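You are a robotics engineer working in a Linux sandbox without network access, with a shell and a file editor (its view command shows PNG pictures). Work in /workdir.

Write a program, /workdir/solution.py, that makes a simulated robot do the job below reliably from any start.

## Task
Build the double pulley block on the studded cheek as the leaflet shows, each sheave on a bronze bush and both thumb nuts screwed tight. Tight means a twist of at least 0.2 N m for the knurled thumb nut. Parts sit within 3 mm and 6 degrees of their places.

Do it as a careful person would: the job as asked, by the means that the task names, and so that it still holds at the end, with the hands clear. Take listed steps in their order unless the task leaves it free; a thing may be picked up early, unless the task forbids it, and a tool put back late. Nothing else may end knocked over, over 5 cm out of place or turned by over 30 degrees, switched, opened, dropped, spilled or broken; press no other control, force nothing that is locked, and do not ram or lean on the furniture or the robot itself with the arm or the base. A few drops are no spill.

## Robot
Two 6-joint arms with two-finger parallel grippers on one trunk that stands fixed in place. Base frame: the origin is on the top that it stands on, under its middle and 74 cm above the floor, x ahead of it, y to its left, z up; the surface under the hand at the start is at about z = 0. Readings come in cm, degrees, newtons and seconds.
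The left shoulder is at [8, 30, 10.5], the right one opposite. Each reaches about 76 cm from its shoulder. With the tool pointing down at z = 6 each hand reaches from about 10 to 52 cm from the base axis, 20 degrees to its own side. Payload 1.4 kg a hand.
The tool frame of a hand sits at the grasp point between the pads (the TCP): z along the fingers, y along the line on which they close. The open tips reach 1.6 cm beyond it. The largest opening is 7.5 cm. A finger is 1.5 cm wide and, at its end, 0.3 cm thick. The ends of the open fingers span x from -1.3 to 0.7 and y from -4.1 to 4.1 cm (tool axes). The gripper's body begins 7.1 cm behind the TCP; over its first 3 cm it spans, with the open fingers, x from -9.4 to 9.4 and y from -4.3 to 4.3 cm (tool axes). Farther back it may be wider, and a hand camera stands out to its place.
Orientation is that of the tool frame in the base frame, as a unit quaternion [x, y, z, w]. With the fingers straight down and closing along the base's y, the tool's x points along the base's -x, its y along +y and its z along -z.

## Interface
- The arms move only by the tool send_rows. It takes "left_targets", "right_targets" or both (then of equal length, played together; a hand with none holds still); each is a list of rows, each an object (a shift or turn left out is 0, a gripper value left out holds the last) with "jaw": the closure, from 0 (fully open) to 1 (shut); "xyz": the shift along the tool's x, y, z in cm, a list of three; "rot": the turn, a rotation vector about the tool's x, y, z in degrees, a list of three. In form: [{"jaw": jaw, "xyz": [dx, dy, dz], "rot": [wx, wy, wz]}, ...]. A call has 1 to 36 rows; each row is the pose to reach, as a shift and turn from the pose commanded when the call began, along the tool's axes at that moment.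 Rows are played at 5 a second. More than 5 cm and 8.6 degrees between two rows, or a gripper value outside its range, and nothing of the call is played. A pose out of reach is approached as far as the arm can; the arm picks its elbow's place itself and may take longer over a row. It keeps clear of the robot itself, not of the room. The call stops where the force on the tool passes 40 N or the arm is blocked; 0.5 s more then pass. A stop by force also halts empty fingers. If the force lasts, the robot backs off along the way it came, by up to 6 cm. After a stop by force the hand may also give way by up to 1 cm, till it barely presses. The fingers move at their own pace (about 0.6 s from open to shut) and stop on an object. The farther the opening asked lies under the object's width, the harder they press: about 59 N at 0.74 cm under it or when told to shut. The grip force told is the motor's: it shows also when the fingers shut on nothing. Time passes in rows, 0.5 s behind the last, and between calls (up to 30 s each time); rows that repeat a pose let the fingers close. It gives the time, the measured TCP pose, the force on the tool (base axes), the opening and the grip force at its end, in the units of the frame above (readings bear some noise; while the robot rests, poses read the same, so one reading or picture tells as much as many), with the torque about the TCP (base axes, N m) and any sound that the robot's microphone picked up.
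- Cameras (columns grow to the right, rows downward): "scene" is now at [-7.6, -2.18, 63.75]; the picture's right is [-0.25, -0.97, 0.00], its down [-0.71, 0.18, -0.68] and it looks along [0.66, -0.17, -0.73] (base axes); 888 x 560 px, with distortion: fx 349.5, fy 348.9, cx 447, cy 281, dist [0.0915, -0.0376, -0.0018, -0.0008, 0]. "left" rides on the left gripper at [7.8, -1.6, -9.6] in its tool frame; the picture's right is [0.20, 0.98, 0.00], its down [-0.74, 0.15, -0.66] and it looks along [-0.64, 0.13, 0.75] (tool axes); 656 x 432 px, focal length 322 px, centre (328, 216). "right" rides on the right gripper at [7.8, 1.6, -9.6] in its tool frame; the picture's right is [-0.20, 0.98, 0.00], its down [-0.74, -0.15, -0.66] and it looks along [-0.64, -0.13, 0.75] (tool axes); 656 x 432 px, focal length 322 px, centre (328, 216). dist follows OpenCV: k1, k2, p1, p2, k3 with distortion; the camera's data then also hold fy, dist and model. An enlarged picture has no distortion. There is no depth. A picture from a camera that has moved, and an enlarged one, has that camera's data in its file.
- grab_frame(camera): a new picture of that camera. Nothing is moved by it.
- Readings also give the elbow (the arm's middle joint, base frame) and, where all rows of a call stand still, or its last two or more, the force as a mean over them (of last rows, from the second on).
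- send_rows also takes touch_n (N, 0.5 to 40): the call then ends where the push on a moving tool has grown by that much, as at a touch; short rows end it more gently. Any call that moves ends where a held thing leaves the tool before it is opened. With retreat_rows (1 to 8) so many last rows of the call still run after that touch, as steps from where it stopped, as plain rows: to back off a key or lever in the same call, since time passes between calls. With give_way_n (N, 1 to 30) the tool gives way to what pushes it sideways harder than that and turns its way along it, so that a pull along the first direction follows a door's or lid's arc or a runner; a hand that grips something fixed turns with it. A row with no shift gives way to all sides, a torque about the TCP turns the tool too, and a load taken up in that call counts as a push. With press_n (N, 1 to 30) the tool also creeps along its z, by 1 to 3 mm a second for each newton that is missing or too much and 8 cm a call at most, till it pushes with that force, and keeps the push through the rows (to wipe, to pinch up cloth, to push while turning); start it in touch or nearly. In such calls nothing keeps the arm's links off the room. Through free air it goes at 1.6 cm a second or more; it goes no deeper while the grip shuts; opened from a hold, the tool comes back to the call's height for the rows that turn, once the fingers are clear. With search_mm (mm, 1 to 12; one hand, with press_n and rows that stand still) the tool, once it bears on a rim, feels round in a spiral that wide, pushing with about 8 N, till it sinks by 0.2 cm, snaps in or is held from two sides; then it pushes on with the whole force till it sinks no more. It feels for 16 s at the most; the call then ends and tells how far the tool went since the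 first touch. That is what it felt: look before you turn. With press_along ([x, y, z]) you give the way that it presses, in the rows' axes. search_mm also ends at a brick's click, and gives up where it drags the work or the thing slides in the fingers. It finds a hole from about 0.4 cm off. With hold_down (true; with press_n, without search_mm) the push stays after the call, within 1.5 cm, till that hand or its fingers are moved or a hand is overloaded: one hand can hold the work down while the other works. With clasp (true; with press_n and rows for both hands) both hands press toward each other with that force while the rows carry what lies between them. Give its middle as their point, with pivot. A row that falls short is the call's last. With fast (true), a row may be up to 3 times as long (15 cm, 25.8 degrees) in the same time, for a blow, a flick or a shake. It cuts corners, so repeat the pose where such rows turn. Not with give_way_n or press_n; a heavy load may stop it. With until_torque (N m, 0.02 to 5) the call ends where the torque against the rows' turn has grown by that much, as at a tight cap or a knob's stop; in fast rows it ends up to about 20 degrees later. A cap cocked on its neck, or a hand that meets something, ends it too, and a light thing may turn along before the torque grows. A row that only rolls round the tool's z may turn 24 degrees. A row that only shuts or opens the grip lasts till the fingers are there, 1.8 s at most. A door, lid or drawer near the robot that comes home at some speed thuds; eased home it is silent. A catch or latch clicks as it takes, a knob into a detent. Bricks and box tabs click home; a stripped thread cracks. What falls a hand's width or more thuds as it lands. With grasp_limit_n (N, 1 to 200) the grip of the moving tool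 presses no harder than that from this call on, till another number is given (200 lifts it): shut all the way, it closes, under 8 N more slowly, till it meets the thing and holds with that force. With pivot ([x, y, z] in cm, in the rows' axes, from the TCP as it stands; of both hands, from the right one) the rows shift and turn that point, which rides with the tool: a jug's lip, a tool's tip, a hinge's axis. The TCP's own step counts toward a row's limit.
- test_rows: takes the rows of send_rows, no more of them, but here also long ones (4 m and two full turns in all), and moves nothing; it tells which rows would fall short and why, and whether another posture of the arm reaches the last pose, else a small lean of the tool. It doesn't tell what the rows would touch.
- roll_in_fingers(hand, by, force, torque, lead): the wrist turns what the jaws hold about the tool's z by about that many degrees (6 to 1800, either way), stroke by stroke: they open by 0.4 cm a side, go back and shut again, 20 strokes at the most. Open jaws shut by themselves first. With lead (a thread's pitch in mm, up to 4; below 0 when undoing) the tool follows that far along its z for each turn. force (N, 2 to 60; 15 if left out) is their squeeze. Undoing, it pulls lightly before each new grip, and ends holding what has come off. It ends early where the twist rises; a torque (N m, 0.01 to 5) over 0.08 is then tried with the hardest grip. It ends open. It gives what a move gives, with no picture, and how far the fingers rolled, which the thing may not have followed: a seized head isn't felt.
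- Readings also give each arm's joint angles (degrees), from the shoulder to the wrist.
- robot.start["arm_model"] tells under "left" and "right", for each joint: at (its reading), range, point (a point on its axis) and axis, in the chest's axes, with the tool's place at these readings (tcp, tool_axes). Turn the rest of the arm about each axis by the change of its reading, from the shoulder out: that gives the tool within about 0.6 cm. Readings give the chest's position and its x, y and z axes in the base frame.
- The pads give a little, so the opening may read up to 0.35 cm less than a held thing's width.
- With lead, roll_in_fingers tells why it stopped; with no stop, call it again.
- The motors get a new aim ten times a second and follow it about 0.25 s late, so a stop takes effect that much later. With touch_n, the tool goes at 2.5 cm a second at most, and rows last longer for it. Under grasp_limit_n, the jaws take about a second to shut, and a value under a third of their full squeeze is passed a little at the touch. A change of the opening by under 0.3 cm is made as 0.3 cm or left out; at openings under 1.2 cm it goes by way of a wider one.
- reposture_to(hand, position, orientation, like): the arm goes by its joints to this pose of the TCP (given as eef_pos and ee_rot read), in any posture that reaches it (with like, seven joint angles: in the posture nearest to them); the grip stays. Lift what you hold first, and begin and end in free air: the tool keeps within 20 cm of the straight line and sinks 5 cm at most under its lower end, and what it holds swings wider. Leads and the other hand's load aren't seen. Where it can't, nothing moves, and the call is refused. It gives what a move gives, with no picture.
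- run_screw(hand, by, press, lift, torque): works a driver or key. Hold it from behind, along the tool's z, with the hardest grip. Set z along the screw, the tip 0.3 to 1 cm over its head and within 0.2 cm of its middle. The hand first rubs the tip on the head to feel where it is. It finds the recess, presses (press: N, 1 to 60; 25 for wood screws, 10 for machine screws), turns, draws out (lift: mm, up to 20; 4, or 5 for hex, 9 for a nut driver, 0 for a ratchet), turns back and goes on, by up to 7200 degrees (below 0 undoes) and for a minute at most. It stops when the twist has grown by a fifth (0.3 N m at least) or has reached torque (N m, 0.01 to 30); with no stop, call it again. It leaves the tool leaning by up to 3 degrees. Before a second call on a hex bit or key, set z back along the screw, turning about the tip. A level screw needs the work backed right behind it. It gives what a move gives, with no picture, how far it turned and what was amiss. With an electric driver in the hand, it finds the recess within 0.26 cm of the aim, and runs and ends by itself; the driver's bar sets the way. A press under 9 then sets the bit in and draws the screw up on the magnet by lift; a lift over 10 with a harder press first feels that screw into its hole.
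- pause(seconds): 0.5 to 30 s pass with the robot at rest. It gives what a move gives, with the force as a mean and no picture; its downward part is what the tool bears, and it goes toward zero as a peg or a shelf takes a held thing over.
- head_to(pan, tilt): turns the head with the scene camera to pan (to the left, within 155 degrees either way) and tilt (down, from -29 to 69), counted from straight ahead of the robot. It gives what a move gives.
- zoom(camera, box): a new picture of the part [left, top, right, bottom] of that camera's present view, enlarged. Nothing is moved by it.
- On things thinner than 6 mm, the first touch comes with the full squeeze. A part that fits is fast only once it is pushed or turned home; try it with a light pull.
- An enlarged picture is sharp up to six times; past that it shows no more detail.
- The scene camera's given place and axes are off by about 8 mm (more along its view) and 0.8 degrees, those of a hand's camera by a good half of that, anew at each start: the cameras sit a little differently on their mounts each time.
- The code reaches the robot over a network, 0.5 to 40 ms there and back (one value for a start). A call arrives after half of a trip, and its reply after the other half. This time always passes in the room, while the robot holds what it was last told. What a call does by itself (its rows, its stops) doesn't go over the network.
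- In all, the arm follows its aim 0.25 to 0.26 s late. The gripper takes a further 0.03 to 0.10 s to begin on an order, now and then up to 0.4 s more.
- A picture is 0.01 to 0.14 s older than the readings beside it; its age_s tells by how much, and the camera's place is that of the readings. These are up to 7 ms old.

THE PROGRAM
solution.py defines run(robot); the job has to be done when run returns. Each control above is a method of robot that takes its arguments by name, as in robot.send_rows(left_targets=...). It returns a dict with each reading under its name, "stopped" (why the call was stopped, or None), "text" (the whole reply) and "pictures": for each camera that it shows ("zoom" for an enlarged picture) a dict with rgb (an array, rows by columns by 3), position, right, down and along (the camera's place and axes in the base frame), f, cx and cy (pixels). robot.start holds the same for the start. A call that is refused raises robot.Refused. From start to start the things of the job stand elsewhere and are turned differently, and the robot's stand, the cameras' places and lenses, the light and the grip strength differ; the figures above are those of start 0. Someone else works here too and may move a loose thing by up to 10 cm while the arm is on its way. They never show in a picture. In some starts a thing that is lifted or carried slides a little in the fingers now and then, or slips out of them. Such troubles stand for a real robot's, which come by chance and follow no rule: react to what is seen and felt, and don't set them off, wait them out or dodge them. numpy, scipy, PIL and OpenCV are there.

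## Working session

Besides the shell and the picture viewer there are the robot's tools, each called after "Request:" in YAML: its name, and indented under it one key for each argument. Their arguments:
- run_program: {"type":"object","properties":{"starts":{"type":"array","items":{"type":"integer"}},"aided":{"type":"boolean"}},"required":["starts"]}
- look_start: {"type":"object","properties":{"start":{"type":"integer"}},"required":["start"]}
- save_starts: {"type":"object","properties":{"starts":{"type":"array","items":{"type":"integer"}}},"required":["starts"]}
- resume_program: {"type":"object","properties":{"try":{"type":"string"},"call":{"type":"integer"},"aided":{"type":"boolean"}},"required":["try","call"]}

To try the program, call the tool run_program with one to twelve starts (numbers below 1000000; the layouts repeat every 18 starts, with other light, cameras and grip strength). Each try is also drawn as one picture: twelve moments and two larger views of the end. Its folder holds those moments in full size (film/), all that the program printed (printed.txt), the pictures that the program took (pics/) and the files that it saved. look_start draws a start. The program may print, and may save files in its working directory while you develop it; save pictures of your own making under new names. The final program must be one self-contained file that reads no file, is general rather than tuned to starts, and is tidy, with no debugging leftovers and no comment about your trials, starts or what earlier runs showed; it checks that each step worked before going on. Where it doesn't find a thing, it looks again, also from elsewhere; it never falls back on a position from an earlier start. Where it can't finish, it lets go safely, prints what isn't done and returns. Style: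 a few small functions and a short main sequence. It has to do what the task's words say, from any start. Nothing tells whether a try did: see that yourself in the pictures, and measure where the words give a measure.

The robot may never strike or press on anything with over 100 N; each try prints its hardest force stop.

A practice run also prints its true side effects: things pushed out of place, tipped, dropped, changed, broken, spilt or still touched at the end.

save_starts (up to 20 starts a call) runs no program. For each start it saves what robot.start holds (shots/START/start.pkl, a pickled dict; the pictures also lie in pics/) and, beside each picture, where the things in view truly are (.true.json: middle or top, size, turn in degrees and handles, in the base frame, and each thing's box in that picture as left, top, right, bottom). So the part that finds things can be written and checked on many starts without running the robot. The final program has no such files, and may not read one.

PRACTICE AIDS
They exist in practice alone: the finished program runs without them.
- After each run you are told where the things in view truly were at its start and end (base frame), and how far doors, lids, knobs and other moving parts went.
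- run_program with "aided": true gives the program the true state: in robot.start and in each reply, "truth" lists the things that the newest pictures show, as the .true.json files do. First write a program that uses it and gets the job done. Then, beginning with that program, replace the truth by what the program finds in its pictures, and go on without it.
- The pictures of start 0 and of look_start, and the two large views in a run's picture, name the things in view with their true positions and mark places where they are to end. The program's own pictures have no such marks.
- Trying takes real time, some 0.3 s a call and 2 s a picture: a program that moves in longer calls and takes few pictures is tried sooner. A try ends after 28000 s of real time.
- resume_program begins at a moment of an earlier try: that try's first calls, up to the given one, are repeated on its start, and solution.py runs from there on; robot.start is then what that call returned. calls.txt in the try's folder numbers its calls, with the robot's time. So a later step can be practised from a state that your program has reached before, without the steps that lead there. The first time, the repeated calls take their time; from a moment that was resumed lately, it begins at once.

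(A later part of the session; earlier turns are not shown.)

```bash
cd /workdir; ls dev dev/src; wc -l dev/src/*
```

```text
dev:
__pycache__
base.py
build.py
dbg.py
err1.py
err2.py
exp.py
fing.py
geo1.py
geo2.py
geo3.py
geo4.py
harness.py
kin.py
kin0.py
lay.py
lib.py
mont.py
ov.py
src
t1.py
t10.py
t11.py
t2.py
t3.py
t4.py
t5.py
t6.py
t7.py
t8.py
t9.py
tl.py
vis0.py

dev/src:
00_head.py
10_poses.py
20_shapes.py
30_vision.py
40_hand.py
50_plan.py
70_job.py
   20 dev/src/00_head.py
   91 dev/src/10_poses.py
  197 dev/src/20_shapes.py
  149 dev/src/30_vision.py
   94 dev/src/40_hand.py
  200 dev/src/50_plan.py
  203 dev/src/70_job.py
  954 total
```

```bash
cd /workdir; cat dev/src/00_head.py dev/src/10_poses.py dev/src/20_shapes.py dev/src/30_vision.py
```

```text
"""Builds the double pulley block on the studded cheek.

The scene camera finds the parts; the hand cameras measure each part, its seat in the fingers and
the block by fitting their edges. Lengths are in cm, angles in degrees, poses are 4 x 4 matrices.
"""
import contextlib
import copy
import functools
import itertools

import cv2
import numpy as np
from numpy.linalg import inv, norm
from scipy.optimize import least_squares
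from scipy.spatial.distance import cdist
from scipy.spatial.transform import Rotation


class Trouble(Exception):
    """A step did not work."""
# ---------------------------------------------------------------- poses and kinematics

BASES = {"left": np.array([6.0, 30.0, 10.5]), "right": np.array([6.0, -30.0, 10.5])}
UPPER_ARM, FOREARM, WRIST, TOOL = 26.4, (24.5, 0.0, 6.0), 7.4, (4.4, 0.0, 16.63)
JOINT_RANGES = np.array([[-145, 145], [-88, 118], [18, 175], [-178, -2], [-88, 88], [-118, 118]])


def shift(x=0.0, y=0.0, z=0.0):
    pose = np.eye(4)
    pose[:3, 3] = x, y, z
    return pose


def turn(axis, degrees):
    i, j = {"x": (1, 2), "y": (2, 0), "z": (0, 1)}[axis]
    pose = np.eye(4)
    pose[i, i] = pose[j, j] = np.cos(np.radians(degrees))
    pose[j, i] = np.sin(np.radians(degrees))
    pose[i, j] = -pose[j, i]
    return pose


def make_pose(position, rotation):
    pose = shift(*position)
    pose[:3, :3] = rotation.as_matrix()
    return pose


def apply(pose, points):
    return np.asarray(points) @ pose[:3, :3].T + pose[:3, 3]


def nudged(pose, step):
    """The pose shifted by step[:3] and turned about its own origin by step[3:]."""
    turned = Rotation.from_rotvec(step[3:], degrees=True) * Rotation.from_matrix(pose[:3, :3])
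    return make_pose(pose[:3, 3] + step[:3], turned)


def difference(start, end):
    """The step that nudges start to end."""
    spin = Rotation.from_matrix(end[:3, :3] @ start[:3, :3].T).as_rotvec(degrees=True)
    return np.r_[end[:3, 3] - start[:3, 3], spin]


def tilt_of(pose):
    return np.degrees(np.arccos(np.clip(pose[2, 2], -1, 1)))


def yaw_of(pose):
    return np.degrees(np.arctan2(pose[1, 0], pose[0, 0]))


def apart(a, b):
    """The level distance between two poses."""
    return norm(a[:2, 3] - b[:2, 3])


def links(side, joints):
    """The frames of shoulder, elbow, forearm end, wrist and tool."""
    shoulder = shift(*BASES[side]) @ turn("z", joints[0]) @ shift(2.0) @ turn("y", joints[1])
    elbow = shoulder @ shift(z=UPPER_ARM) @ turn("y", joints[2] - 90)
    forearm = elbow @ shift(*FOREARM) @ turn("y", joints[3])
    wrist = forearm @ shift(z=-WRIST) @ turn("x", joints[4]) @ turn("z", joints[5]) @ turn("y", 180)
    return shoulder, elbow, forearm, wrist, wrist @ shift(*TOOL)


def tool_pose(side, joints):
    return links(side, joints)[-1]


def joints_for(side, tool):
    """The joint angles for a tool pose; the arm comes out straight where it is too short."""
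    wrist = apply(tool, np.negative(TOOL)) - BASES[side]
    swing = np.degrees(np.arctan2(wrist[1], wrist[0]))
    rest = turn("z", -swing) @ tool @ turn("y", 180)
    pitch = np.arctan2(rest[0, 2], rest[2, 2])
    out = np.hypot(wrist[0], wrist[1]) - 2.0 + WRIST * np.sin(pitch)
    up = wrist[2] + WRIST * np.cos(pitch)
    span, lower = np.hypot(out, up), norm(FOREARM)
    cosines = [(span**2 + UPPER_ARM**2 - lower**2) / (2 * span * UPPER_ARM),
               (span**2 - UPPER_ARM**2 - lower**2) / (2 * lower * UPPER_ARM)]
    lift, bend = np.arccos(np.clip(cosines, -1, 1))
    shoulder, elbow = np.arctan2(out, up) - lift, bend + np.arctan2(FOREARM[2], FOREARM[0])
    rest_angles = [shoulder, elbow, pitch + np.pi / 2 - shoulder - elbow,
                   -np.arcsin(np.clip(rest[1, 2], -1, 1)), np.arctan2(rest[1, 0], rest[1, 1])]
    return np.r_[swing, np.degrees(rest_angles)]


def slack(joints):
    """How far the joints are from their nearest stop."""
    return min((joints - JOINT_RANGES[:, 0]).min(), (JOINT_RANGES[:, 1] - joints).min())
# ---------------------------------------------------------------- shapes

class Solid:
    """A body within the box low..high of its own frame; gap() is below zero inside it."""

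    pose = np.eye(4)
    drawn = True

    def moved(self, pose):
        other = copy.copy(self)
        other.pose = pose @ self.pose
        return other


class Box(Solid):
    def __init__(self, low, high, drawn=False):
        self.low, self.high, self.drawn = np.array(low, float), np.array(high, float), drawn

    def gap(self, points):
        beyond = np.maximum(self.low - points, points - self.high)
        return norm(np.maximum(beyond, 0), axis=-1) + np.minimum(beyond.max(-1), 0)

    def lines(self, eye):
        corners = np.array(list(itertools.product(*zip(self.low, self.high))))
        return [np.linspace(a, b, 16)[1:-1] for a, b in itertools.combinations(corners, 2) if (a != b).sum() == 1]


class Balls(Solid):
    """A body made of balls (x, y, z, radius)."""

    drawn = False

    def __init__(self, balls):
        self.centres, self.radii = balls[:, :3], balls[:, 3]
        self.low, self.high = (self.centres - balls[:, 3:]).min(0), (self.centres + balls[:, 3:]).max(0)

    def gap(self, points):
        return (cdist(points.reshape(-1, 3), self.centres) - self.radii).min(1).reshape(points.shape[:-1])


class Round(Solid):
    """An upright round or oval body. Profiles list (radius, height); bores list (x, profile)."""

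    def __init__(self, profile, bores=(), marks=(), oval=False, x=0.0):
        self.profile, self.marks, self.oval, self.pose = np.array(profile, float), list(marks), oval, shift(x)
        self.bores = [(at, np.array(bore, float)) for at, bore in bores]
        self.radius = self.profile[:, 0].max()
        self.low = np.array([-self.radius, -self.radius * self.width(0), self.profile[0, 1]])
        self.high = np.array([self.radius, self.radius * self.width(0), self.profile[-1, 1]])

    def width(self, x):
        return 0.46 * (1 - 0.172 * np.minimum((x / self.radius) ** 2, 1)) if self.oval else 1.0

    def gap(self, points):
        x, y, z = np.moveaxis(points, -1, 0)
        radius = np.interp(z, *self.profile.T[::-1])
        side = np.hypot(x, y) * (1 - radius / (np.hypot(x, y / self.width(x)) + 1e-9))
        for at, bore in self.bores:
            side = np.maximum(side, np.interp(z, *bore.T[::-1]) - np.hypot(x - at, y))
        end = np.maximum(self.low[2] - z, z - self.high[2])
        return np.hypot(np.maximum(side, 0), np.maximum(end, 0)) + np.minimum(np.maximum(side, end), 0)

    def lines(self, eye):
        lines = [circle(radius, z) for radius, z in list(self.profile) + self.marks]
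        for line in lines:
            line[:, 1] *= self.width(line[:, 0])
        lines += [circle(radius, z) + [at, 0, 0] for at, bore in self.bores for radius, z in bore]
        if not self.oval and self.high[2] - self.low[2] > 0.5:
            heights = np.arange(self.low[2] + 0.2, self.high[2] - 0.2, 0.2)
            half = np.arccos(min(self.radius / np.hypot(eye[0], eye[1]), 1))
            for angle in np.arctan2(eye[1], eye[0]) + [-half, half]:
                lines.append(np.array([[self.radius * np.cos(angle), self.radius * np.sin(angle), z] for z in heights]))
        return lines


class Finger(Solid):
    """A finger in the tool frame, with its pad at y = offset."""

    HEIGHTS = [-6.3, -4.8, -4.0, -3.0, -2.5, -2.0, -1.5, -1.0, -0.7, 0.0, 0.7, 1.35, 1.6]
    BACKS = [-9.4, -9.4, -6.6, -4.07, -3.72, -3.37, -3.01, -2.65, -2.45, -1.98, -1.4, -0.81, -0.58]
    THICKS = [3.0, 2.8, 2.6, 1.7, 1.273, 1.05, 0.828, 0.693, 0.612, 0.498, 0.37, 0.247, 0.2]
    FRONT = 0.57

    def __init__(self, offset):
        self.pose = shift(y=offset) @ np.diag([1, np.copysign(1, offset), 1, 1])
        self.low, self.high = np.array([-9.4, 0, -6.3]), np.array([self.FRONT, 3.0, 1.6])

    def gap(self, points):
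        x, y, z = np.moveaxis(points, -1, 0)
        back, thick = np.interp(z, self.HEIGHTS, self.BACKS), np.interp(z, self.HEIGHTS, self.THICKS)
        return np.max([back - x, x - self.FRONT, -y, y - thick, z - 1.6, -6.3 - z], axis=0)

    def lines(self, eye):
        z = np.linspace(-2.5, 1.35, 30)
        back = np.c_[np.interp(z, self.HEIGHTS, self.BACKS), 0 * z, z]
        front = np.c_[0 * z + self.FRONT, np.interp(z, self.HEIGHTS, self.THICKS), z]
        return [back, front, np.linspace([-0.4, 0, 1.6], [0.3, 0, 1.6], 8),
                np.linspace([0.47, 0.06, 1.6], [0.47, 0.14, 1.6], 4)]


def circle(radius, z):
    angle = np.linspace(0, 2 * np.pi, int(16 + 16 * radius), endpoint=False)
    return np.c_[radius * np.cos(angle), radius * np.sin(angle), z + 0 * angle]


def tube(radius, height, chamfer, bore, bore_chamfer, marks=()):
    def wall(r, c):
        return [(r - c, 0), (r, abs(c)), (r, height - abs(c)), (r - c, height)] if c else [(r, 0), (r, height)]
    return [Round(wall(radius, chamfer), [(0, wall(bore, -bore_chamfer))], [(r, height) for r in marks])]


def plate(holes):
    return [Round([(6.39, 0), (6.39, 0.8)], [(x, [(r, 0), (r, 0.8)]) for x, r in holes], oval=True)]


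def moved(solids, pose):
    return [solid.moved(pose) for solid in solids]


def fingers(opening):
    return [Finger(opening / 2 + 1e-3), Finger(-opening / 2 - 1e-3)]


STUD_X, STUD_TOP, AXLE_TOP = 4.7, 7.705, 6.0
HOLES = [(-STUD_X, 0.463), (0, 0.652), (STUD_X, 0.463)]
SHAPES = {
    "bush": tube(0.91, 1.78, 0.082, 0.621, 0.082),
    "spacer": tube(0.802, 1.8, 0.085, 0.44, 0.085),
    "sheave": tube(2.646, 1.642, 0.1, 0.928, 0.123, marks=(2.14, 1.35)),
    "washer": tube(1.151, 0.25, 0, 0.438, 0),
    "nut": tube(1.3, 1.2, 0.1, 0.431, 0),
    "top cheek": plate(HOLES),
    "hook plate": plate(HOLES) + [Box([6.3, -0.7, 0], [8.6, 0.7, 0.8]), Box([8.6, -2.3, 0], [13.2, 2.3, 0.8])],
    "cheek": plate([]) + [Round([(0.6, 0.8), (0.6, AXLE_TOP - 0.27), (0.4, AXLE_TOP)])]
    + [Round([(0.396, 0.8), (0.396, 5.78), (0.396, STUD_TOP - 0.21), (0.24, STUD_TOP)], x=x) for x in (-STUD_X, STUD_X)],
    "stand": [Box([-5, -2, 0], [5, 2, 0.8], drawn=True)]
    + [Round(profile, x=x) for x in (-3, 3) for profile in ([(0.6, 0.8), (0.6, 2.2)], [(0.33, 2.2), (0.33, 2.9)])],
    "rack": [Box([-7, -3.6, 0], [13.7, 12.2, 0.8])] + [Box([x - 0.6, -3.6, 0], [x + 0.6, 12.2, 1.8]) for x in (-2, 4.2)],
    "leaflet": [Box([-21, 0, 0], [21, 6, 29.7]).moved(turn("x", -26.8)), Box([-21, 5, 0], [21, 20, 10]),
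                Box([-200, 19, 0], [200, 60, 100])],
    "pole": [Round([(radius, 0), (radius, height)]) for radius, height in ((5.3, 1.2), (3.6, 6), (2.4, 70))],
}
LEVELS = (0.0, 0.8, 1.8, 2.2)
PLATES = ("cheek", "hook plate", "top cheek")


class Thing:
    """A thing on the bench; the poses of the parts that it carries are given in its own frame."""

    def __init__(self, kind, pose):
        self.kind, self.pose, self.parts = kind, pose, []

    @property
    def shape(self):
        return SHAPES[self.kind] + [solid for part in self.parts for solid in part.solids]

    @property
    def solids(self):
        return moved(self.shape, self.pose)


def height_of(kind):
    return max(solid.high[2] for solid in SHAPES[kind])


def gripped_width(kind):
    return 2 * SHAPES[kind][kind == "cheek"].high[1]


def hidden(points, eye, solids):
    """Which of the points the solids hide from the eye."""
    result = np.zeros(len(points), bool)
    for solid in solids:
        into = inv(solid.pose)
        start = apply(into, points)
        ray = apply(into, eye) - start + 1e-9
        a, b = (solid.low - start) / ray, (solid.high - start) / ray
        near = np.maximum(np.minimum(a, b).max(1), 0.03 / norm(ray, axis=1))
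        far = np.minimum(np.maximum(a, b).min(1), 1)
        hit = (near < far) & ~result
        if hit.any():
            steps = np.linspace(near[hit], far[hit], 20)[..., None]
            result[hit] = (solid.gap(start[hit] + steps * ray[hit]) < -0.004).any(0)
    return result


def outline(solids, eye, blockers=()):
    """Points on the edges of the solids that the eye sees, and the edges' directions there."""
    points, directions = [], []
    for solid in solids:
        for line in solid.lines(apply(inv(solid.pose), eye)) if solid.drawn else ():
            line = apply(solid.pose, line)
            points.append(line)
            directions.append(np.gradient(line, axis=0, edge_order=2))
    points, directions = np.vstack(points), np.vstack(directions)
    seen = ~hidden(points, eye, list(solids) + list(blockers))
    return points[seen], directions[seen] / norm(directions[seen], axis=1, keepdims=True)
# ---------------------------------------------------------------- fitting shapes to pictures

def camera_pose(picture):
    axes = np.array([picture["right"], picture["down"], picture["along"]], float).T
    return make_pose(picture["position"], Rotation.from_matrix(axes))


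class View:
    """A picture with its camera's pose and lens."""

    def __init__(self, picture, pose):
        self.rgb, self.pose, self.eye = picture["rgb"], pose, pose[:3, 3]
        self.focal = np.array([picture["f"], picture.get("fy", picture["f"])])
        self.centre = np.array([picture["cx"], picture["cy"]]) - 0.5
        self.size, self.bulge = np.array(self.rgb.shape[1::-1]), picture.get("dist", (0, 0))[:2]

    def lab(self):
        lab = cv2.cvtColor(self.rgb.astype(np.float32) / 255, cv2.COLOR_RGB2Lab)
        return cv2.GaussianBlur(lab * np.float32([1, 1.5, 1.5]), (0, 0), 0.8)

    def pixels(self, points):
        ahead = (points - self.eye) @ self.pose[:3, :3]
        return ahead[..., :2] / np.maximum(ahead[..., 2:], 0.1) * self.focal + self.centre

    def shows(self, points):
        pixels = self.pixels(points)
        return ((pixels > 2) & (pixels < self.size - 3)).all(-1)

    def scale(self, point):
        """Pixels per cm at the point."""
        return self.focal[0] / max((point - self.eye) @ self.pose[:3, 2], 0.1)

    def box_round(self, point, span):
        """The part of the picture that shows about span cm round the point."""
        half = self.size / 2 * np.clip(span * self.scale(point) / self.size[1], 1 / 6, 1)
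        off = self.pixels(point) - self.centre
        square = min(norm(off / self.focal) ** 2, 1.5)
        middle = np.clip(self.centre + off * (1 + np.dot(self.bulge, [square, square**2])), half, self.size - half)
        return np.r_[middle - half, middle + half].tolist()

    def sample(self, pixels, image=None):
        image = self.lab if image is None else image
        return cv2.remap(image, pixels.astype(np.float32), None, cv2.INTER_LINEAR, borderMode=cv2.BORDER_REPLICATE)


class EdgeProbe:
    """The contrast across a shape's edges in a view, and how a small step of the shape moves them."""

    def __init__(self, view, points, directions, origin):
        shown = view.shows(points)
        self.view, points, directions = view, points[shown], directions[shown]
        self.pixels = view.pixels(points)
        along = view.pixels(points + 0.01 * directions) - self.pixels
        self.along = along / (norm(along, axis=1, keepdims=True) + 1e-9)
        self.across = self.along[:, ::-1] * [-1, 1]
        pull = np.stack([((view.pixels(points + 0.01 * axis) - self.pixels) * self.across).sum(1) * 100
                         for axis in np.eye(3)], axis=1)
        self.slopes = np.c_[pull, np.radians(np.cross(points - origin, pull))]

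    def contrast(self, width):
        lines = self.pixels[:, None] + self.across[:, None] * np.arange(-width - 1, width + 2)[:, None]
        colours = sum(self.view.sample(lines + aside * self.along[:, None]) for aside in (-1.2, 0, 1.2)) / 3
        return norm(colours[:, 2:] - colours[:, :-2], axis=2)

    def nearest_edges(self, near):
        """The distance in pixels to the likeliest edge at each point, and that edge's contrast."""
        width = int(2.5 * near) + 2
        contrast = self.contrast(width)
        before, here, after = contrast[:, :-2], contrast[:, 1:-1], contrast[:, 2:]
        offsets = np.arange(1 - width, width)
        merit = ((here >= before) & (here > after)) * here / (here + 4) * np.exp(-0.5 * (offsets / near) ** 2)
        best = np.arange(len(merit)), merit.argmax(1)
        fraction = 0.5 * (before - after)[best] / np.minimum((before + after - 2 * here)[best], -1e-6)
        return offsets[best[1]] + np.clip(fraction, -0.5, 0.5), here[best] * (merit[best] > 0.05)

    def best_step(self, spread):
        """The step within the spread that lays the edges on most contrast, by shrinking random search."""
        slopes, random = self.slopes * spread, np.random.default_rng(0)
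        width = int(np.clip(2.5 * norm(slopes, axis=1).max(), 6, 120))
        contrast = self.contrast(width)
        merit, mean, covariance = contrast / (contrast + 6), np.zeros(6), np.eye(6)
        for _ in range(10):
            steps = random.multivariate_normal(mean, covariance, 600)
            blur = np.sqrt(((slopes @ covariance) * slopes).sum(1).mean()) / 5
            cells = np.clip(np.rint(steps @ slopes.T).astype(int) + width, 0, 2 * width)
            scores = cv2.GaussianBlur(merit, (0, 1), max(blur, 0.5))[np.arange(len(merit)), cells].mean(1)
            best = steps[np.argsort(-scores)[:40]]
            mean, covariance = best.mean(0), np.cov(best.T) * 1.2 + 1e-8 * np.eye(6)
        return mean * spread


def fit(view, shape, pose, spread, blockers=(), rounds=2):
    """Fits the shape's pose to the view. Gives the pose and the share of edges that were found."""
    start, spread = pose, np.asarray(spread, float) + 1e-6
    for stage, near in enumerate([None] * rounds + [3, 2, 1.5]):
        if stage <= rounds:
            edges = outline(shape, apply(inv(pose), view.eye), moved(blockers, inv(pose)))
        probe = EdgeProbe(view, apply(pose, edges[0]), edges[1] @ pose[:3, :3].T, pose[:3, 3]) if len(edges[0]) else None
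        if probe is None or len(probe.pixels) < 25:
            return start, 0.0
        if near is None:
            pose = nudged(pose, probe.best_step(spread * 0.4**stage))
            continue
        distance, contrast = probe.nearest_edges(near)
        slopes, drift, step = probe.slopes * spread, difference(start, pose) / spread, np.zeros(6)
        for _ in range(8):
            weights = contrast / (contrast + 6) / (1 + (2 * (distance - slopes @ step) / near) ** 2) ** 2
            step = np.linalg.solve(slopes.T @ (slopes * weights[:, None]) + 0.3 * np.eye(6),
                                   slopes.T @ (weights * distance) - 0.3 * drift)
        pose = nudged(pose, step * spread)
    return pose, float(np.mean((abs(distance - slopes @ step) < 1) * contrast / (contrast + 1.5)))


def edge_maps(view, centre, half, cell):
    """The view flattened onto the level square round centre, as edge strength in 8 directions."""
    steps = np.arange(-half, half + 1) * cell
    grid = centre + np.stack(np.broadcast_arrays(steps[None, :], steps[:, None], 0.0), axis=-1)
    smooth = cv2.GaussianBlur(view.lab, (0, 0), max(0.5 * cell * view.scale(centre), 0.3))
    flat = view.sample(view.pixels(grid), smooth)
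    dx, dy = cv2.Sobel(flat, -1, 1, 0, scale=0.25), cv2.Sobel(flat, -1, 0, 1, scale=0.25)
    xx, xy, yy = (dx * dx).sum(2), (dx * dy).sum(2), (dy * dy).sum(2)
    angles = np.arange(8, dtype=np.float32)[:, None, None] * np.pi / 8
    strength = np.sqrt(np.maximum(xx * np.sin(angles) ** 2 - xy * np.sin(2 * angles) + yy * np.cos(angles) ** 2, 0))
    return (strength - np.roll(strength, 4, axis=0)) / (np.sqrt(xx + yy) + 5) * view.shows(grid)


def search(view, shape, guesses, reach, count, blockers=()):
    """The likeliest poses of the shape within reach of one of the guesses, which differ in yaw only."""
    size = max(norm(np.maximum(-solid.low, solid.high)[:2]) for solid in shape)
    cell = max(0.05 + 0.012 * size, 0.7 / view.scale(guesses[0][:3, 3]))
    centre = apply(guesses[0], [0, 0, shape[0].high[2]])
    span, templates = int(reach / cell), []
    for guess in guesses:
        points, directions = outline(moved(shape, guess), view.eye, blockers)
        here, there = (view.eye + ray * (centre[2] - view.eye[2]) / ray[:, 2:]
                       for ray in (points - view.eye, points + 0.01 * directions - view.eye))
        angles = np.rint(np.arctan2(*(there - here).T[1::-1]) * 8 / np.pi) % 8
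        templates.append(np.unique(np.c_[angles, np.rint((here - centre)[:, :2] / cell)].astype(int), axis=0))
    border = max(abs(template[:, 1:]).max() for template in templates)
    maps, side = edge_maps(view, centre, span + border, cell), 2 * span + 1
    scores = np.array([sum(maps[k, border + y:border + y + side, border + x:border + x + side]
                           for k, x, y in template) / len(template) for template in templates])
    best, found = scores.max(0), []
    for _ in range(count):
        y, x = np.unravel_index(best.argmax(), best.shape)
        found.append(shift((x - span) * cell, (y - span) * cell) @ guesses[scores[:, y, x].argmax()])
        cv2.circle(best, (int(x), int(y)), int(0.6 / cell), -1, -1)
    return found
```

```bash
cd /workdir; cat dev/src/40_hand.py dev/src/50_plan.py
```

```text
# ---------------------------------------------------------------- the hands

FULL_OPENING = 7.5


class Hand:
    """An arm with its camera. Its poses are true ones: it learns the errors of its joint readings."""

    def __init__(self, robot, side):
        self.robot, self.side, self.lens = robot, side, robot.start["pictures"][side]
        self.offsets, self.sightings, self.visit = np.zeros(6), [], 0
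        self.load = self.held = None
        self.note(robot.start)
        self.told_mount = inv(self.reading) @ camera_pose(self.lens)
        seen, _ = fit(View(self.lens, self.told_mount), fingers(self.opening), np.eye(4), [0.4] * 3 + [0.45] * 3, rounds=3)
        self.mount = inv(seen) @ self.told_mount

    def note(self, reply):
        self.reading = make_pose(reply[self.side + "_eef_pos"], Rotation.from_quat(reply[self.side + "_ee_rot"]))
        self.opening, self.aim = reply[self.side + "_opening"], self.reading
        return reply

    @property
    def joints(self):
        return joints_for(self.side, self.reading) + self.offsets

    @property
    def pose(self):
        return tool_pose(self.side, self.joints)

    @property
    def solids(self):
        """The fingers and what they hold."""
        load = moved(self.load.shape, self.held) if self.load else []
        return moved(fingers(gripped_width(self.load.kind) if self.load else self.opening) + load, self.pose)

    def move(self, *targets, opening=None, pace=2.6, touching=False, **options):
        """Takes the tool through the targets, by pace cm a row at most.

        What a free move falls short by is made up for in the next one; after a move in touch it is not.
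        """
        poses, limit = [self.aim], 22 if options.get("fast") else 8.3
        for target in targets:
            start = poses[-1]
            step = difference(start, tool_pose(self.side, joints_for(self.side, target) - self.offsets))
            count = int(max(norm(step[:3]) / pace, norm(step[3:]) / limit)) + 1
            poses += [nudged(start, step * (row + 1) / count) for row in range(count)]
        jaw = {} if opening is None else {"jaw": float(np.clip(1 - opening / FULL_OPENING, 0, 1))}
        for first in range(0, len(poses) - 1, 36):
            steps = [difference(np.eye(4), inv(poses[first]) @ pose).tolist() for pose in poses[first + 1:first + 37]]
            rows = [{"xyz": step[:3], "rot": step[3:], **jaw} for step in steps]
            reply = self.note(self.robot.send_rows(**{self.side + "_targets": rows}, **options))
            if reply["stopped"]:
                return reply
        if touching:
            self.aim = poses[-1]
        return reply

    def settle(self, target, tolerance=0.06):
        """Works the tool onto the target against the joints' friction."""
        for _ in range(5):
            miss = difference(self.pose, target)
            if norm(miss * [1, 1, 0.5, 0.04, 0.04, 0.06]) < tolerance:
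                break
            self.move(target)

    def set_opening(self, opening, **options):
        self.visit += 1
        return self.move(self.pose, self.pose, opening=opening, **options)

    def look(self, point, span):
        """An enlarged picture that shows about span cm round the point."""
        box = View(self.lens, self.pose @ self.mount).box_round(point, span)
        picture = self.robot.zoom(camera=self.side, box=box)["pictures"]["zoom"]
        self.reading = camera_pose(picture) @ inv(self.told_mount)
        return View(picture, self.pose @ self.mount)

    def learn(self, name, seen, height):
        """Corrects the joint offsets by the sighting of a thing that stands upright at a known height."""
        in_tool = inv(self.pose) @ seen
        del self.sightings[16:-40]
        self.sightings.append((f"{name} {self.visit}", self.joints - self.offsets, in_tool, height))
        groups = np.array([sighting[0] for sighting in self.sightings])
        same = groups[:, None] == groups

        def misfit(offsets):
            poses = np.array([tool_pose(self.side, joints + offsets) @ local for _, joints, local, _ in self.sightings])
            wander = poses[:, :2, 3] - same @ poses[:, :2, 3] / same.sum(1, keepdims=True)
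            heights = poses[:, 2, 3] - [sighting[3] for sighting in self.sightings]
            return np.r_[wander.ravel() / 0.1, heights / 0.12, poses[:, :2, 2].ravel() / 0.006,
                         offsets / [1, 1, 1, 2, 2, 3]]

        self.offsets = least_squares(misfit, self.offsets, loss="soft_l1", max_nfev=4).x
        return self.pose @ in_tool
# ---------------------------------------------------------------- planning

PARKED = {side: np.array([swing, -35.0, 130.0, -15.0, 0.0, 0.0]) for side, swing in (("left", 60), ("right", -60))}
OTHER = {"left": "right", "right": "left"}
PAD = np.array([-0.1, 0.0, 1.05])
DOWN = turn("y", 180)
NUT_OPENING = 4.2


@functools.lru_cache(maxsize=None)
def hand_balls(side, opening):
    """Balls (x, y, z, radius) that cover the hand and a margin round it, in the tool frame."""
    balls = []
    for z in (1.6, 1.2, 0.7, 0.1, -0.6, -1.4, -2.2, -3.1, -4.0, -4.8, -5.6):
        back, thick = (np.interp(z, Finger.HEIGHTS, sizes) for sizes in (Finger.BACKS, Finger.THICKS))
        for x, y in itertools.product(np.linspace(back, Finger.FRONT, int(3 + 0.5 * (1.6 - z))), (0, thick)):
            balls += [(x, sign * (opening / 2 + y), z, 0.08 + 0.06 * (1.6 - z)) for sign in (-1, 1)]
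    balls += [(x, y, -7.6, 1.8) for x in np.linspace(-9, -0.5, 5) for y in np.linspace(-3.3, 3.3, 4)]
    balls += [(-4.4, 0, z, 3.6) for z in (-11, -14, -17)]
    balls += list(np.linspace((0, 0, -12.5, 1.2), (7.8, 1.6 if side == "right" else -1.6, -9.6, 1.7), 5))
    return np.array(balls)


def load_balls(kind, held):
    """Balls that cover a held part and a margin round it, in the tool frame."""
    points = np.vstack([apply(held @ solid.pose, line[::3]) for solid in SHAPES[kind] for line in solid.lines([99, 0, 0])])
    return np.c_[points, np.full(len(points), 0.5)]


def body(side, joints, balls):
    """The balls of hand and forearm in the base frame."""
    _, elbow, forearm, wrist, tool = links(side, joints)
    arm = np.vstack([np.linspace(elbow[:3, 3], forearm[:3, 3], 5), apply(forearm, [[0, 0, -WRIST], [4, 0, -WRIST]])])
    return np.vstack([np.c_[apply(tool, balls[:, :3]), balls[:, 3]], np.c_[arm, np.full(len(arm), 4.6)]])


def crowding(bodies, solids):
    """For each body a cost that grows as it nears the solids, and is endless where it touches."""
    bodies = np.asarray(bodies)
    cost = np.where((bodies[..., 2] > bodies[..., 3]).all(1), 0.0, np.inf)
    for solid in solids:
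        points, reach = apply(inv(solid.pose), bodies[..., :3]), bodies[..., 3:] + 1.5
        near = ((points > solid.low - reach) & (points < solid.high + reach)).all(-1)
        gaps = np.full(near.shape, 1.5)
        gaps[near] = solid.gap(points[near]) - bodies[near, 3]
        cost += np.where(gaps.min(1) > 0, (1.5 - gaps.min(1)) ** 2, np.inf)
    return cost


def robot_solids(side):
    """The arm's own foot and the other arm, parked."""
    x, y, _ = BASES[side]
    return [Round([(5.0, 0), (5.0, 14)]).moved(shift(x, y)), Box([-18, -18, 0], [10, 18, 50]).moved(shift(x, -y))]


def rate(side, options, balls, solids):
    """The cost of each option, a list of tool poses that the arm has to take."""
    joints = np.array([[joints_for(side, pose) for pose in poses] for poses in options])
    slacks = np.array([min(map(slack, postures)) for postures in joints])
    costs = np.where(slacks > 0, 0.02 * np.maximum(10 - slacks, 0) ** 2 + 0.002 * abs(joints[:, 0, 5]), np.inf)
    usable = np.isfinite(costs)
    for postures in np.swapaxes(joints[usable], 0, 1) if usable.any() else ():
        costs[usable] += crowding([body(side, posture, balls) for posture in postures], solids + robot_solids(side))
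    return costs


def grasp_for(thing, yaw, lean):
    """A tool pose in the thing's frame that puts the pads on its middle, as far as what it lies on allows."""
    raised = thing.pose[2, 3] > 1.2 or tilt_of(thing.pose) > 20
    corner = (1.6 - PAD[2]) * np.cos(np.radians(lean)) + 0.6 * abs(np.sin(np.radians(lean)))
    height = 4.8 if thing.kind == "cheek" else max(height_of(thing.kind) / 2, 0 if raised else corner + 0.2)
    return shift(z=height) @ turn("z", yaw) @ turn("y", -lean) @ DOWN @ shift(*-PAD)


def hover_for(thing, grasp):
    """The grasp drawn back along the fingers until they are above all low things."""
    rise = max(thing.pose[2, 3] + height_of(thing.kind), 2.6) + 1.5 - apply(grasp, [0, 0, 1.6])[2]
    return grasp @ shift(z=-rise / max(-grasp[2, 2], 0.5))


def approach_opening(kind):
    return min(gripped_width(kind) + 1.3, 7.1)


def pick_options(thing, solids):
    """The ways to pick the thing up as (cost, side, grasp in the thing's frame), the best first."""
    yaws = (0, 180) if thing.kind in PLATES[1:] else range(0, 360, 10)
    ways = [(grasp_for(thing, yaw, lean), lean) for yaw in yaws
            for lean in (0, 6, 12, 18, 24, 30, 35, 40, 44, 47, -10, -20, -30, -40)]
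    ways = [(local, lean) for local, lean in ways if abs((thing.pose @ local)[2, 1]) < 0.15]
    paths = [[pose, shift(z=1) @ pose, hover_for(thing, pose)] for pose in (thing.pose @ local for local, _ in ways)]
    options = []
    for side, base in BASES.items():
        costs = rate(side, paths, hand_balls(side, approach_opening(thing.kind)), solids)
        costs += 0.03 * norm(thing.pose[:2, 3] - base[:2])
        options += [(cost + 0.1 * abs(lean), side, local) for cost, (local, lean) in zip(costs, ways) if cost < np.inf]
    return sorted(options, key=lambda option: option[0])


def resting_height(held):
    """How far above its seat a held part is let go, so that the fingertips stay clear."""
    return max(0.25 - apply(inv(held), [[-0.6, 0, 1.6], [0.6, 0, 1.6]])[:, 2].min(), 0.1)


def viewing_pose(side, kind, over):
    """The tool pose from which the camera sees the block past the held part."""
    return shift(z=0.4) @ over @ shift(y=(4 if side == "left" else -4) if kind in PLATES else 0)


def seat_option(side, kind, held, seat, solids):
    """The best turn of the seat about its axis for putting the held part on it, or None."""
    yaws = (0, 180) if kind in PLATES else range(0, 360, 10)
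    paths = []
    for yaw in yaws:
        low = seat @ turn("z", yaw) @ inv(held)
        over = shift(z=(2.0 if kind == "cheek" else STUD_TOP + 0.5) - seat[2, 3]) @ low
        paths.append([shift(z=resting_height(held)) @ low, over, viewing_pose(side, kind, over)])
    costs = rate(side, paths, hand_balls(side, round(gripped_width(kind) + 0.8, 1)), solids)
    if kind == "hook plate":
        hooks = [np.c_[apply(seat @ turn("z", yaw), circle(2.3, 0) + [10.8, 0, 0]), np.full(52, 0.7)] for yaw in yaws]
        costs += crowding(hooks, solids)
    return yaws[costs.argmin()] if costs.min() < np.inf else None


def detours(side, start, goal):
    """Pairs of postures to pass between two others, with a cost: low and short ones first, then any."""
    def via(joints, height, drawn_in):
        pose = tool_pose(side, joints)
        outward = pose[:2, 3] - BASES[side][:2]
        return joints_for(side, shift(*(-outward * drawn_in / norm(outward)), max(height - pose[2, 3], 0)) @ pose)

    top, random = max(tool_pose(side, start)[2, 3], tool_pose(side, goal)[2, 3]), np.random.default_rng(0)
    for rise, first, last in itertools.product((0, 3, 7, 12), (0, 8), (0, 8)):
        yield 0.1 * rise + 0.05 * (first + last), via(start, top + rise, first), via(goal, top + rise, last)
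    for _ in range(200):
        yield 3, *(via(end, top + random.uniform(0, 12), random.uniform(-4, 10)) + random.normal(0, [10, 0, 0, 6, 0, 25])
                   for end in (start, goal))


def route(side, start, goal, balls, solids):
    """Tool poses a row apart along a free way between two postures."""
    solids, best = solids + robot_solids(side), (np.inf, None)
    for extra, *vias in detours(side, start, goal):
        if best[0] < extra + 0.5:
            break
        corners, postures = [start, *np.clip(vias, JOINT_RANGES[:, 0] + 1, JOINT_RANGES[:, 1] - 1), goal], [start]
        for a, b in zip(corners, corners[1:]):
            length = norm(tool_pose(side, a)[:3, 3] - tool_pose(side, b)[:3, 3])
            spin = abs(b - a)[[0, 4, 5]].sum() + abs((b - a)[1:4].sum())
            postures += list(np.linspace(a, b, int(max(length / 2.5, spin / 7, abs(b - a)[:3].max() / 4)) + 2)[1:])
        cost = crowding([body(side, posture, balls) for posture in postures[2:]], solids).max()
        best = min(best, (cost + extra, postures), key=lambda way: way[0])
    if best[0] == np.inf:
        raise Trouble("there is no free way for the arm")
    return [tool_pose(side, posture) for posture in best[1][1:]]


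def work_spot(block, solids):
    """The pose for the cheek where both arms reach it and there is room round it; its own if that will do."""
    spots = [block.pose] + [shift(x, y) @ turn("z", yaw) for x in np.arange(16, 33, 1.5)
                            for y in np.arange(-12, 13, 1.5) for yaw in range(0, 180, 15)]
    rim = np.array([[x, y, 0.9] for x, y in ((-5, 0), (-2.5, 1), (0, 1.3), (2.5, 1), (5, 0), (2.5, -1), (0, -1.3), (-2.5, -1))])
    points = np.array([apply(spot, rim) for spot in spots])
    studs = points[:, [0, 4]]
    reach = np.max([norm(studs[..., :2] - base[:2], axis=2).max(1) for base in BASES.values()], axis=0)
    costs = 0.3 * np.maximum(reach - 39, 0) ** 2 + 0.3 * np.maximum(18 - norm(studs, axis=2).min(1), 0) ** 2
    for solid in solids:
        wanted = 14 if solid.high[2] > 8 else 6
        costs += np.maximum(wanted - solid.gap(apply(inv(solid.pose), points)).min(1), 0) ** 2
    costs[0] -= 2
    return spots[costs.argmin()]


def nut_grip(side, nut, roll):
    """The upright tool pose that grips a nut on its stud, with the wrist rolled that far."""
    x, y, z = nut[:3, 3]
    swing = np.degrees(np.arctan2(y - BASES[side][1], x - BASES[side][0]))
    return shift(x, y, z + 1.9) @ turn("z", swing + roll) @ DOWN


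def screwing_plan(nut, other_top, solids):
    """The arm that turns the nut, the rolls of its stroke, and the pose in which the other arm holds the block."""
    presses = [shift(*other_top) @ turn("z", yaw) @ turn("y", -lean) @ turn("z", roll) @ DOWN @ shift(z=-1.6)
               for yaw in range(0, 360, 15) for lean in (35, 45, 55) for roll in range(-90, 91, 30)]
    rolls, plans = np.arange(100, -101, -10), []
    for side, helper in itertools.permutations(BASES):
        grips, balls = [nut_grip(side, nut, roll) for roll in rolls], hand_balls(side, NUT_OPENING)
        usable = rate(side, [[shift(z=0.5) @ grip] for grip in grips], balls, solids) < np.inf
        worker = [Balls(body(side, joints_for(side, grip), balls)) for grip in grips]
        costs = rate(helper, [[shift(z=1.0) @ press, shift(z=3) @ press] for press in presses], hand_balls(helper, 0), solids)
        for cost, press in zip(costs, presses):
            if cost < np.inf:
                arm = body(helper, joints_for(helper, press), hand_balls(helper, 0))
                free = usable & [(solid.gap(arm[:, :3]) - arm[:, 3]).min() > 1.5 for solid in worker]
                stroke = max((rolls[free & (np.cumsum(~free) == run)] for run in range(len(rolls))), key=len)
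                if len(stroke) > 4:
                    plans.append((cost + 60 / len(stroke), side, stroke, press))
    if not plans:
        raise Trouble("there is no room to turn the nut")
    return min(plans, key=lambda plan: plan[0])[1:]
```

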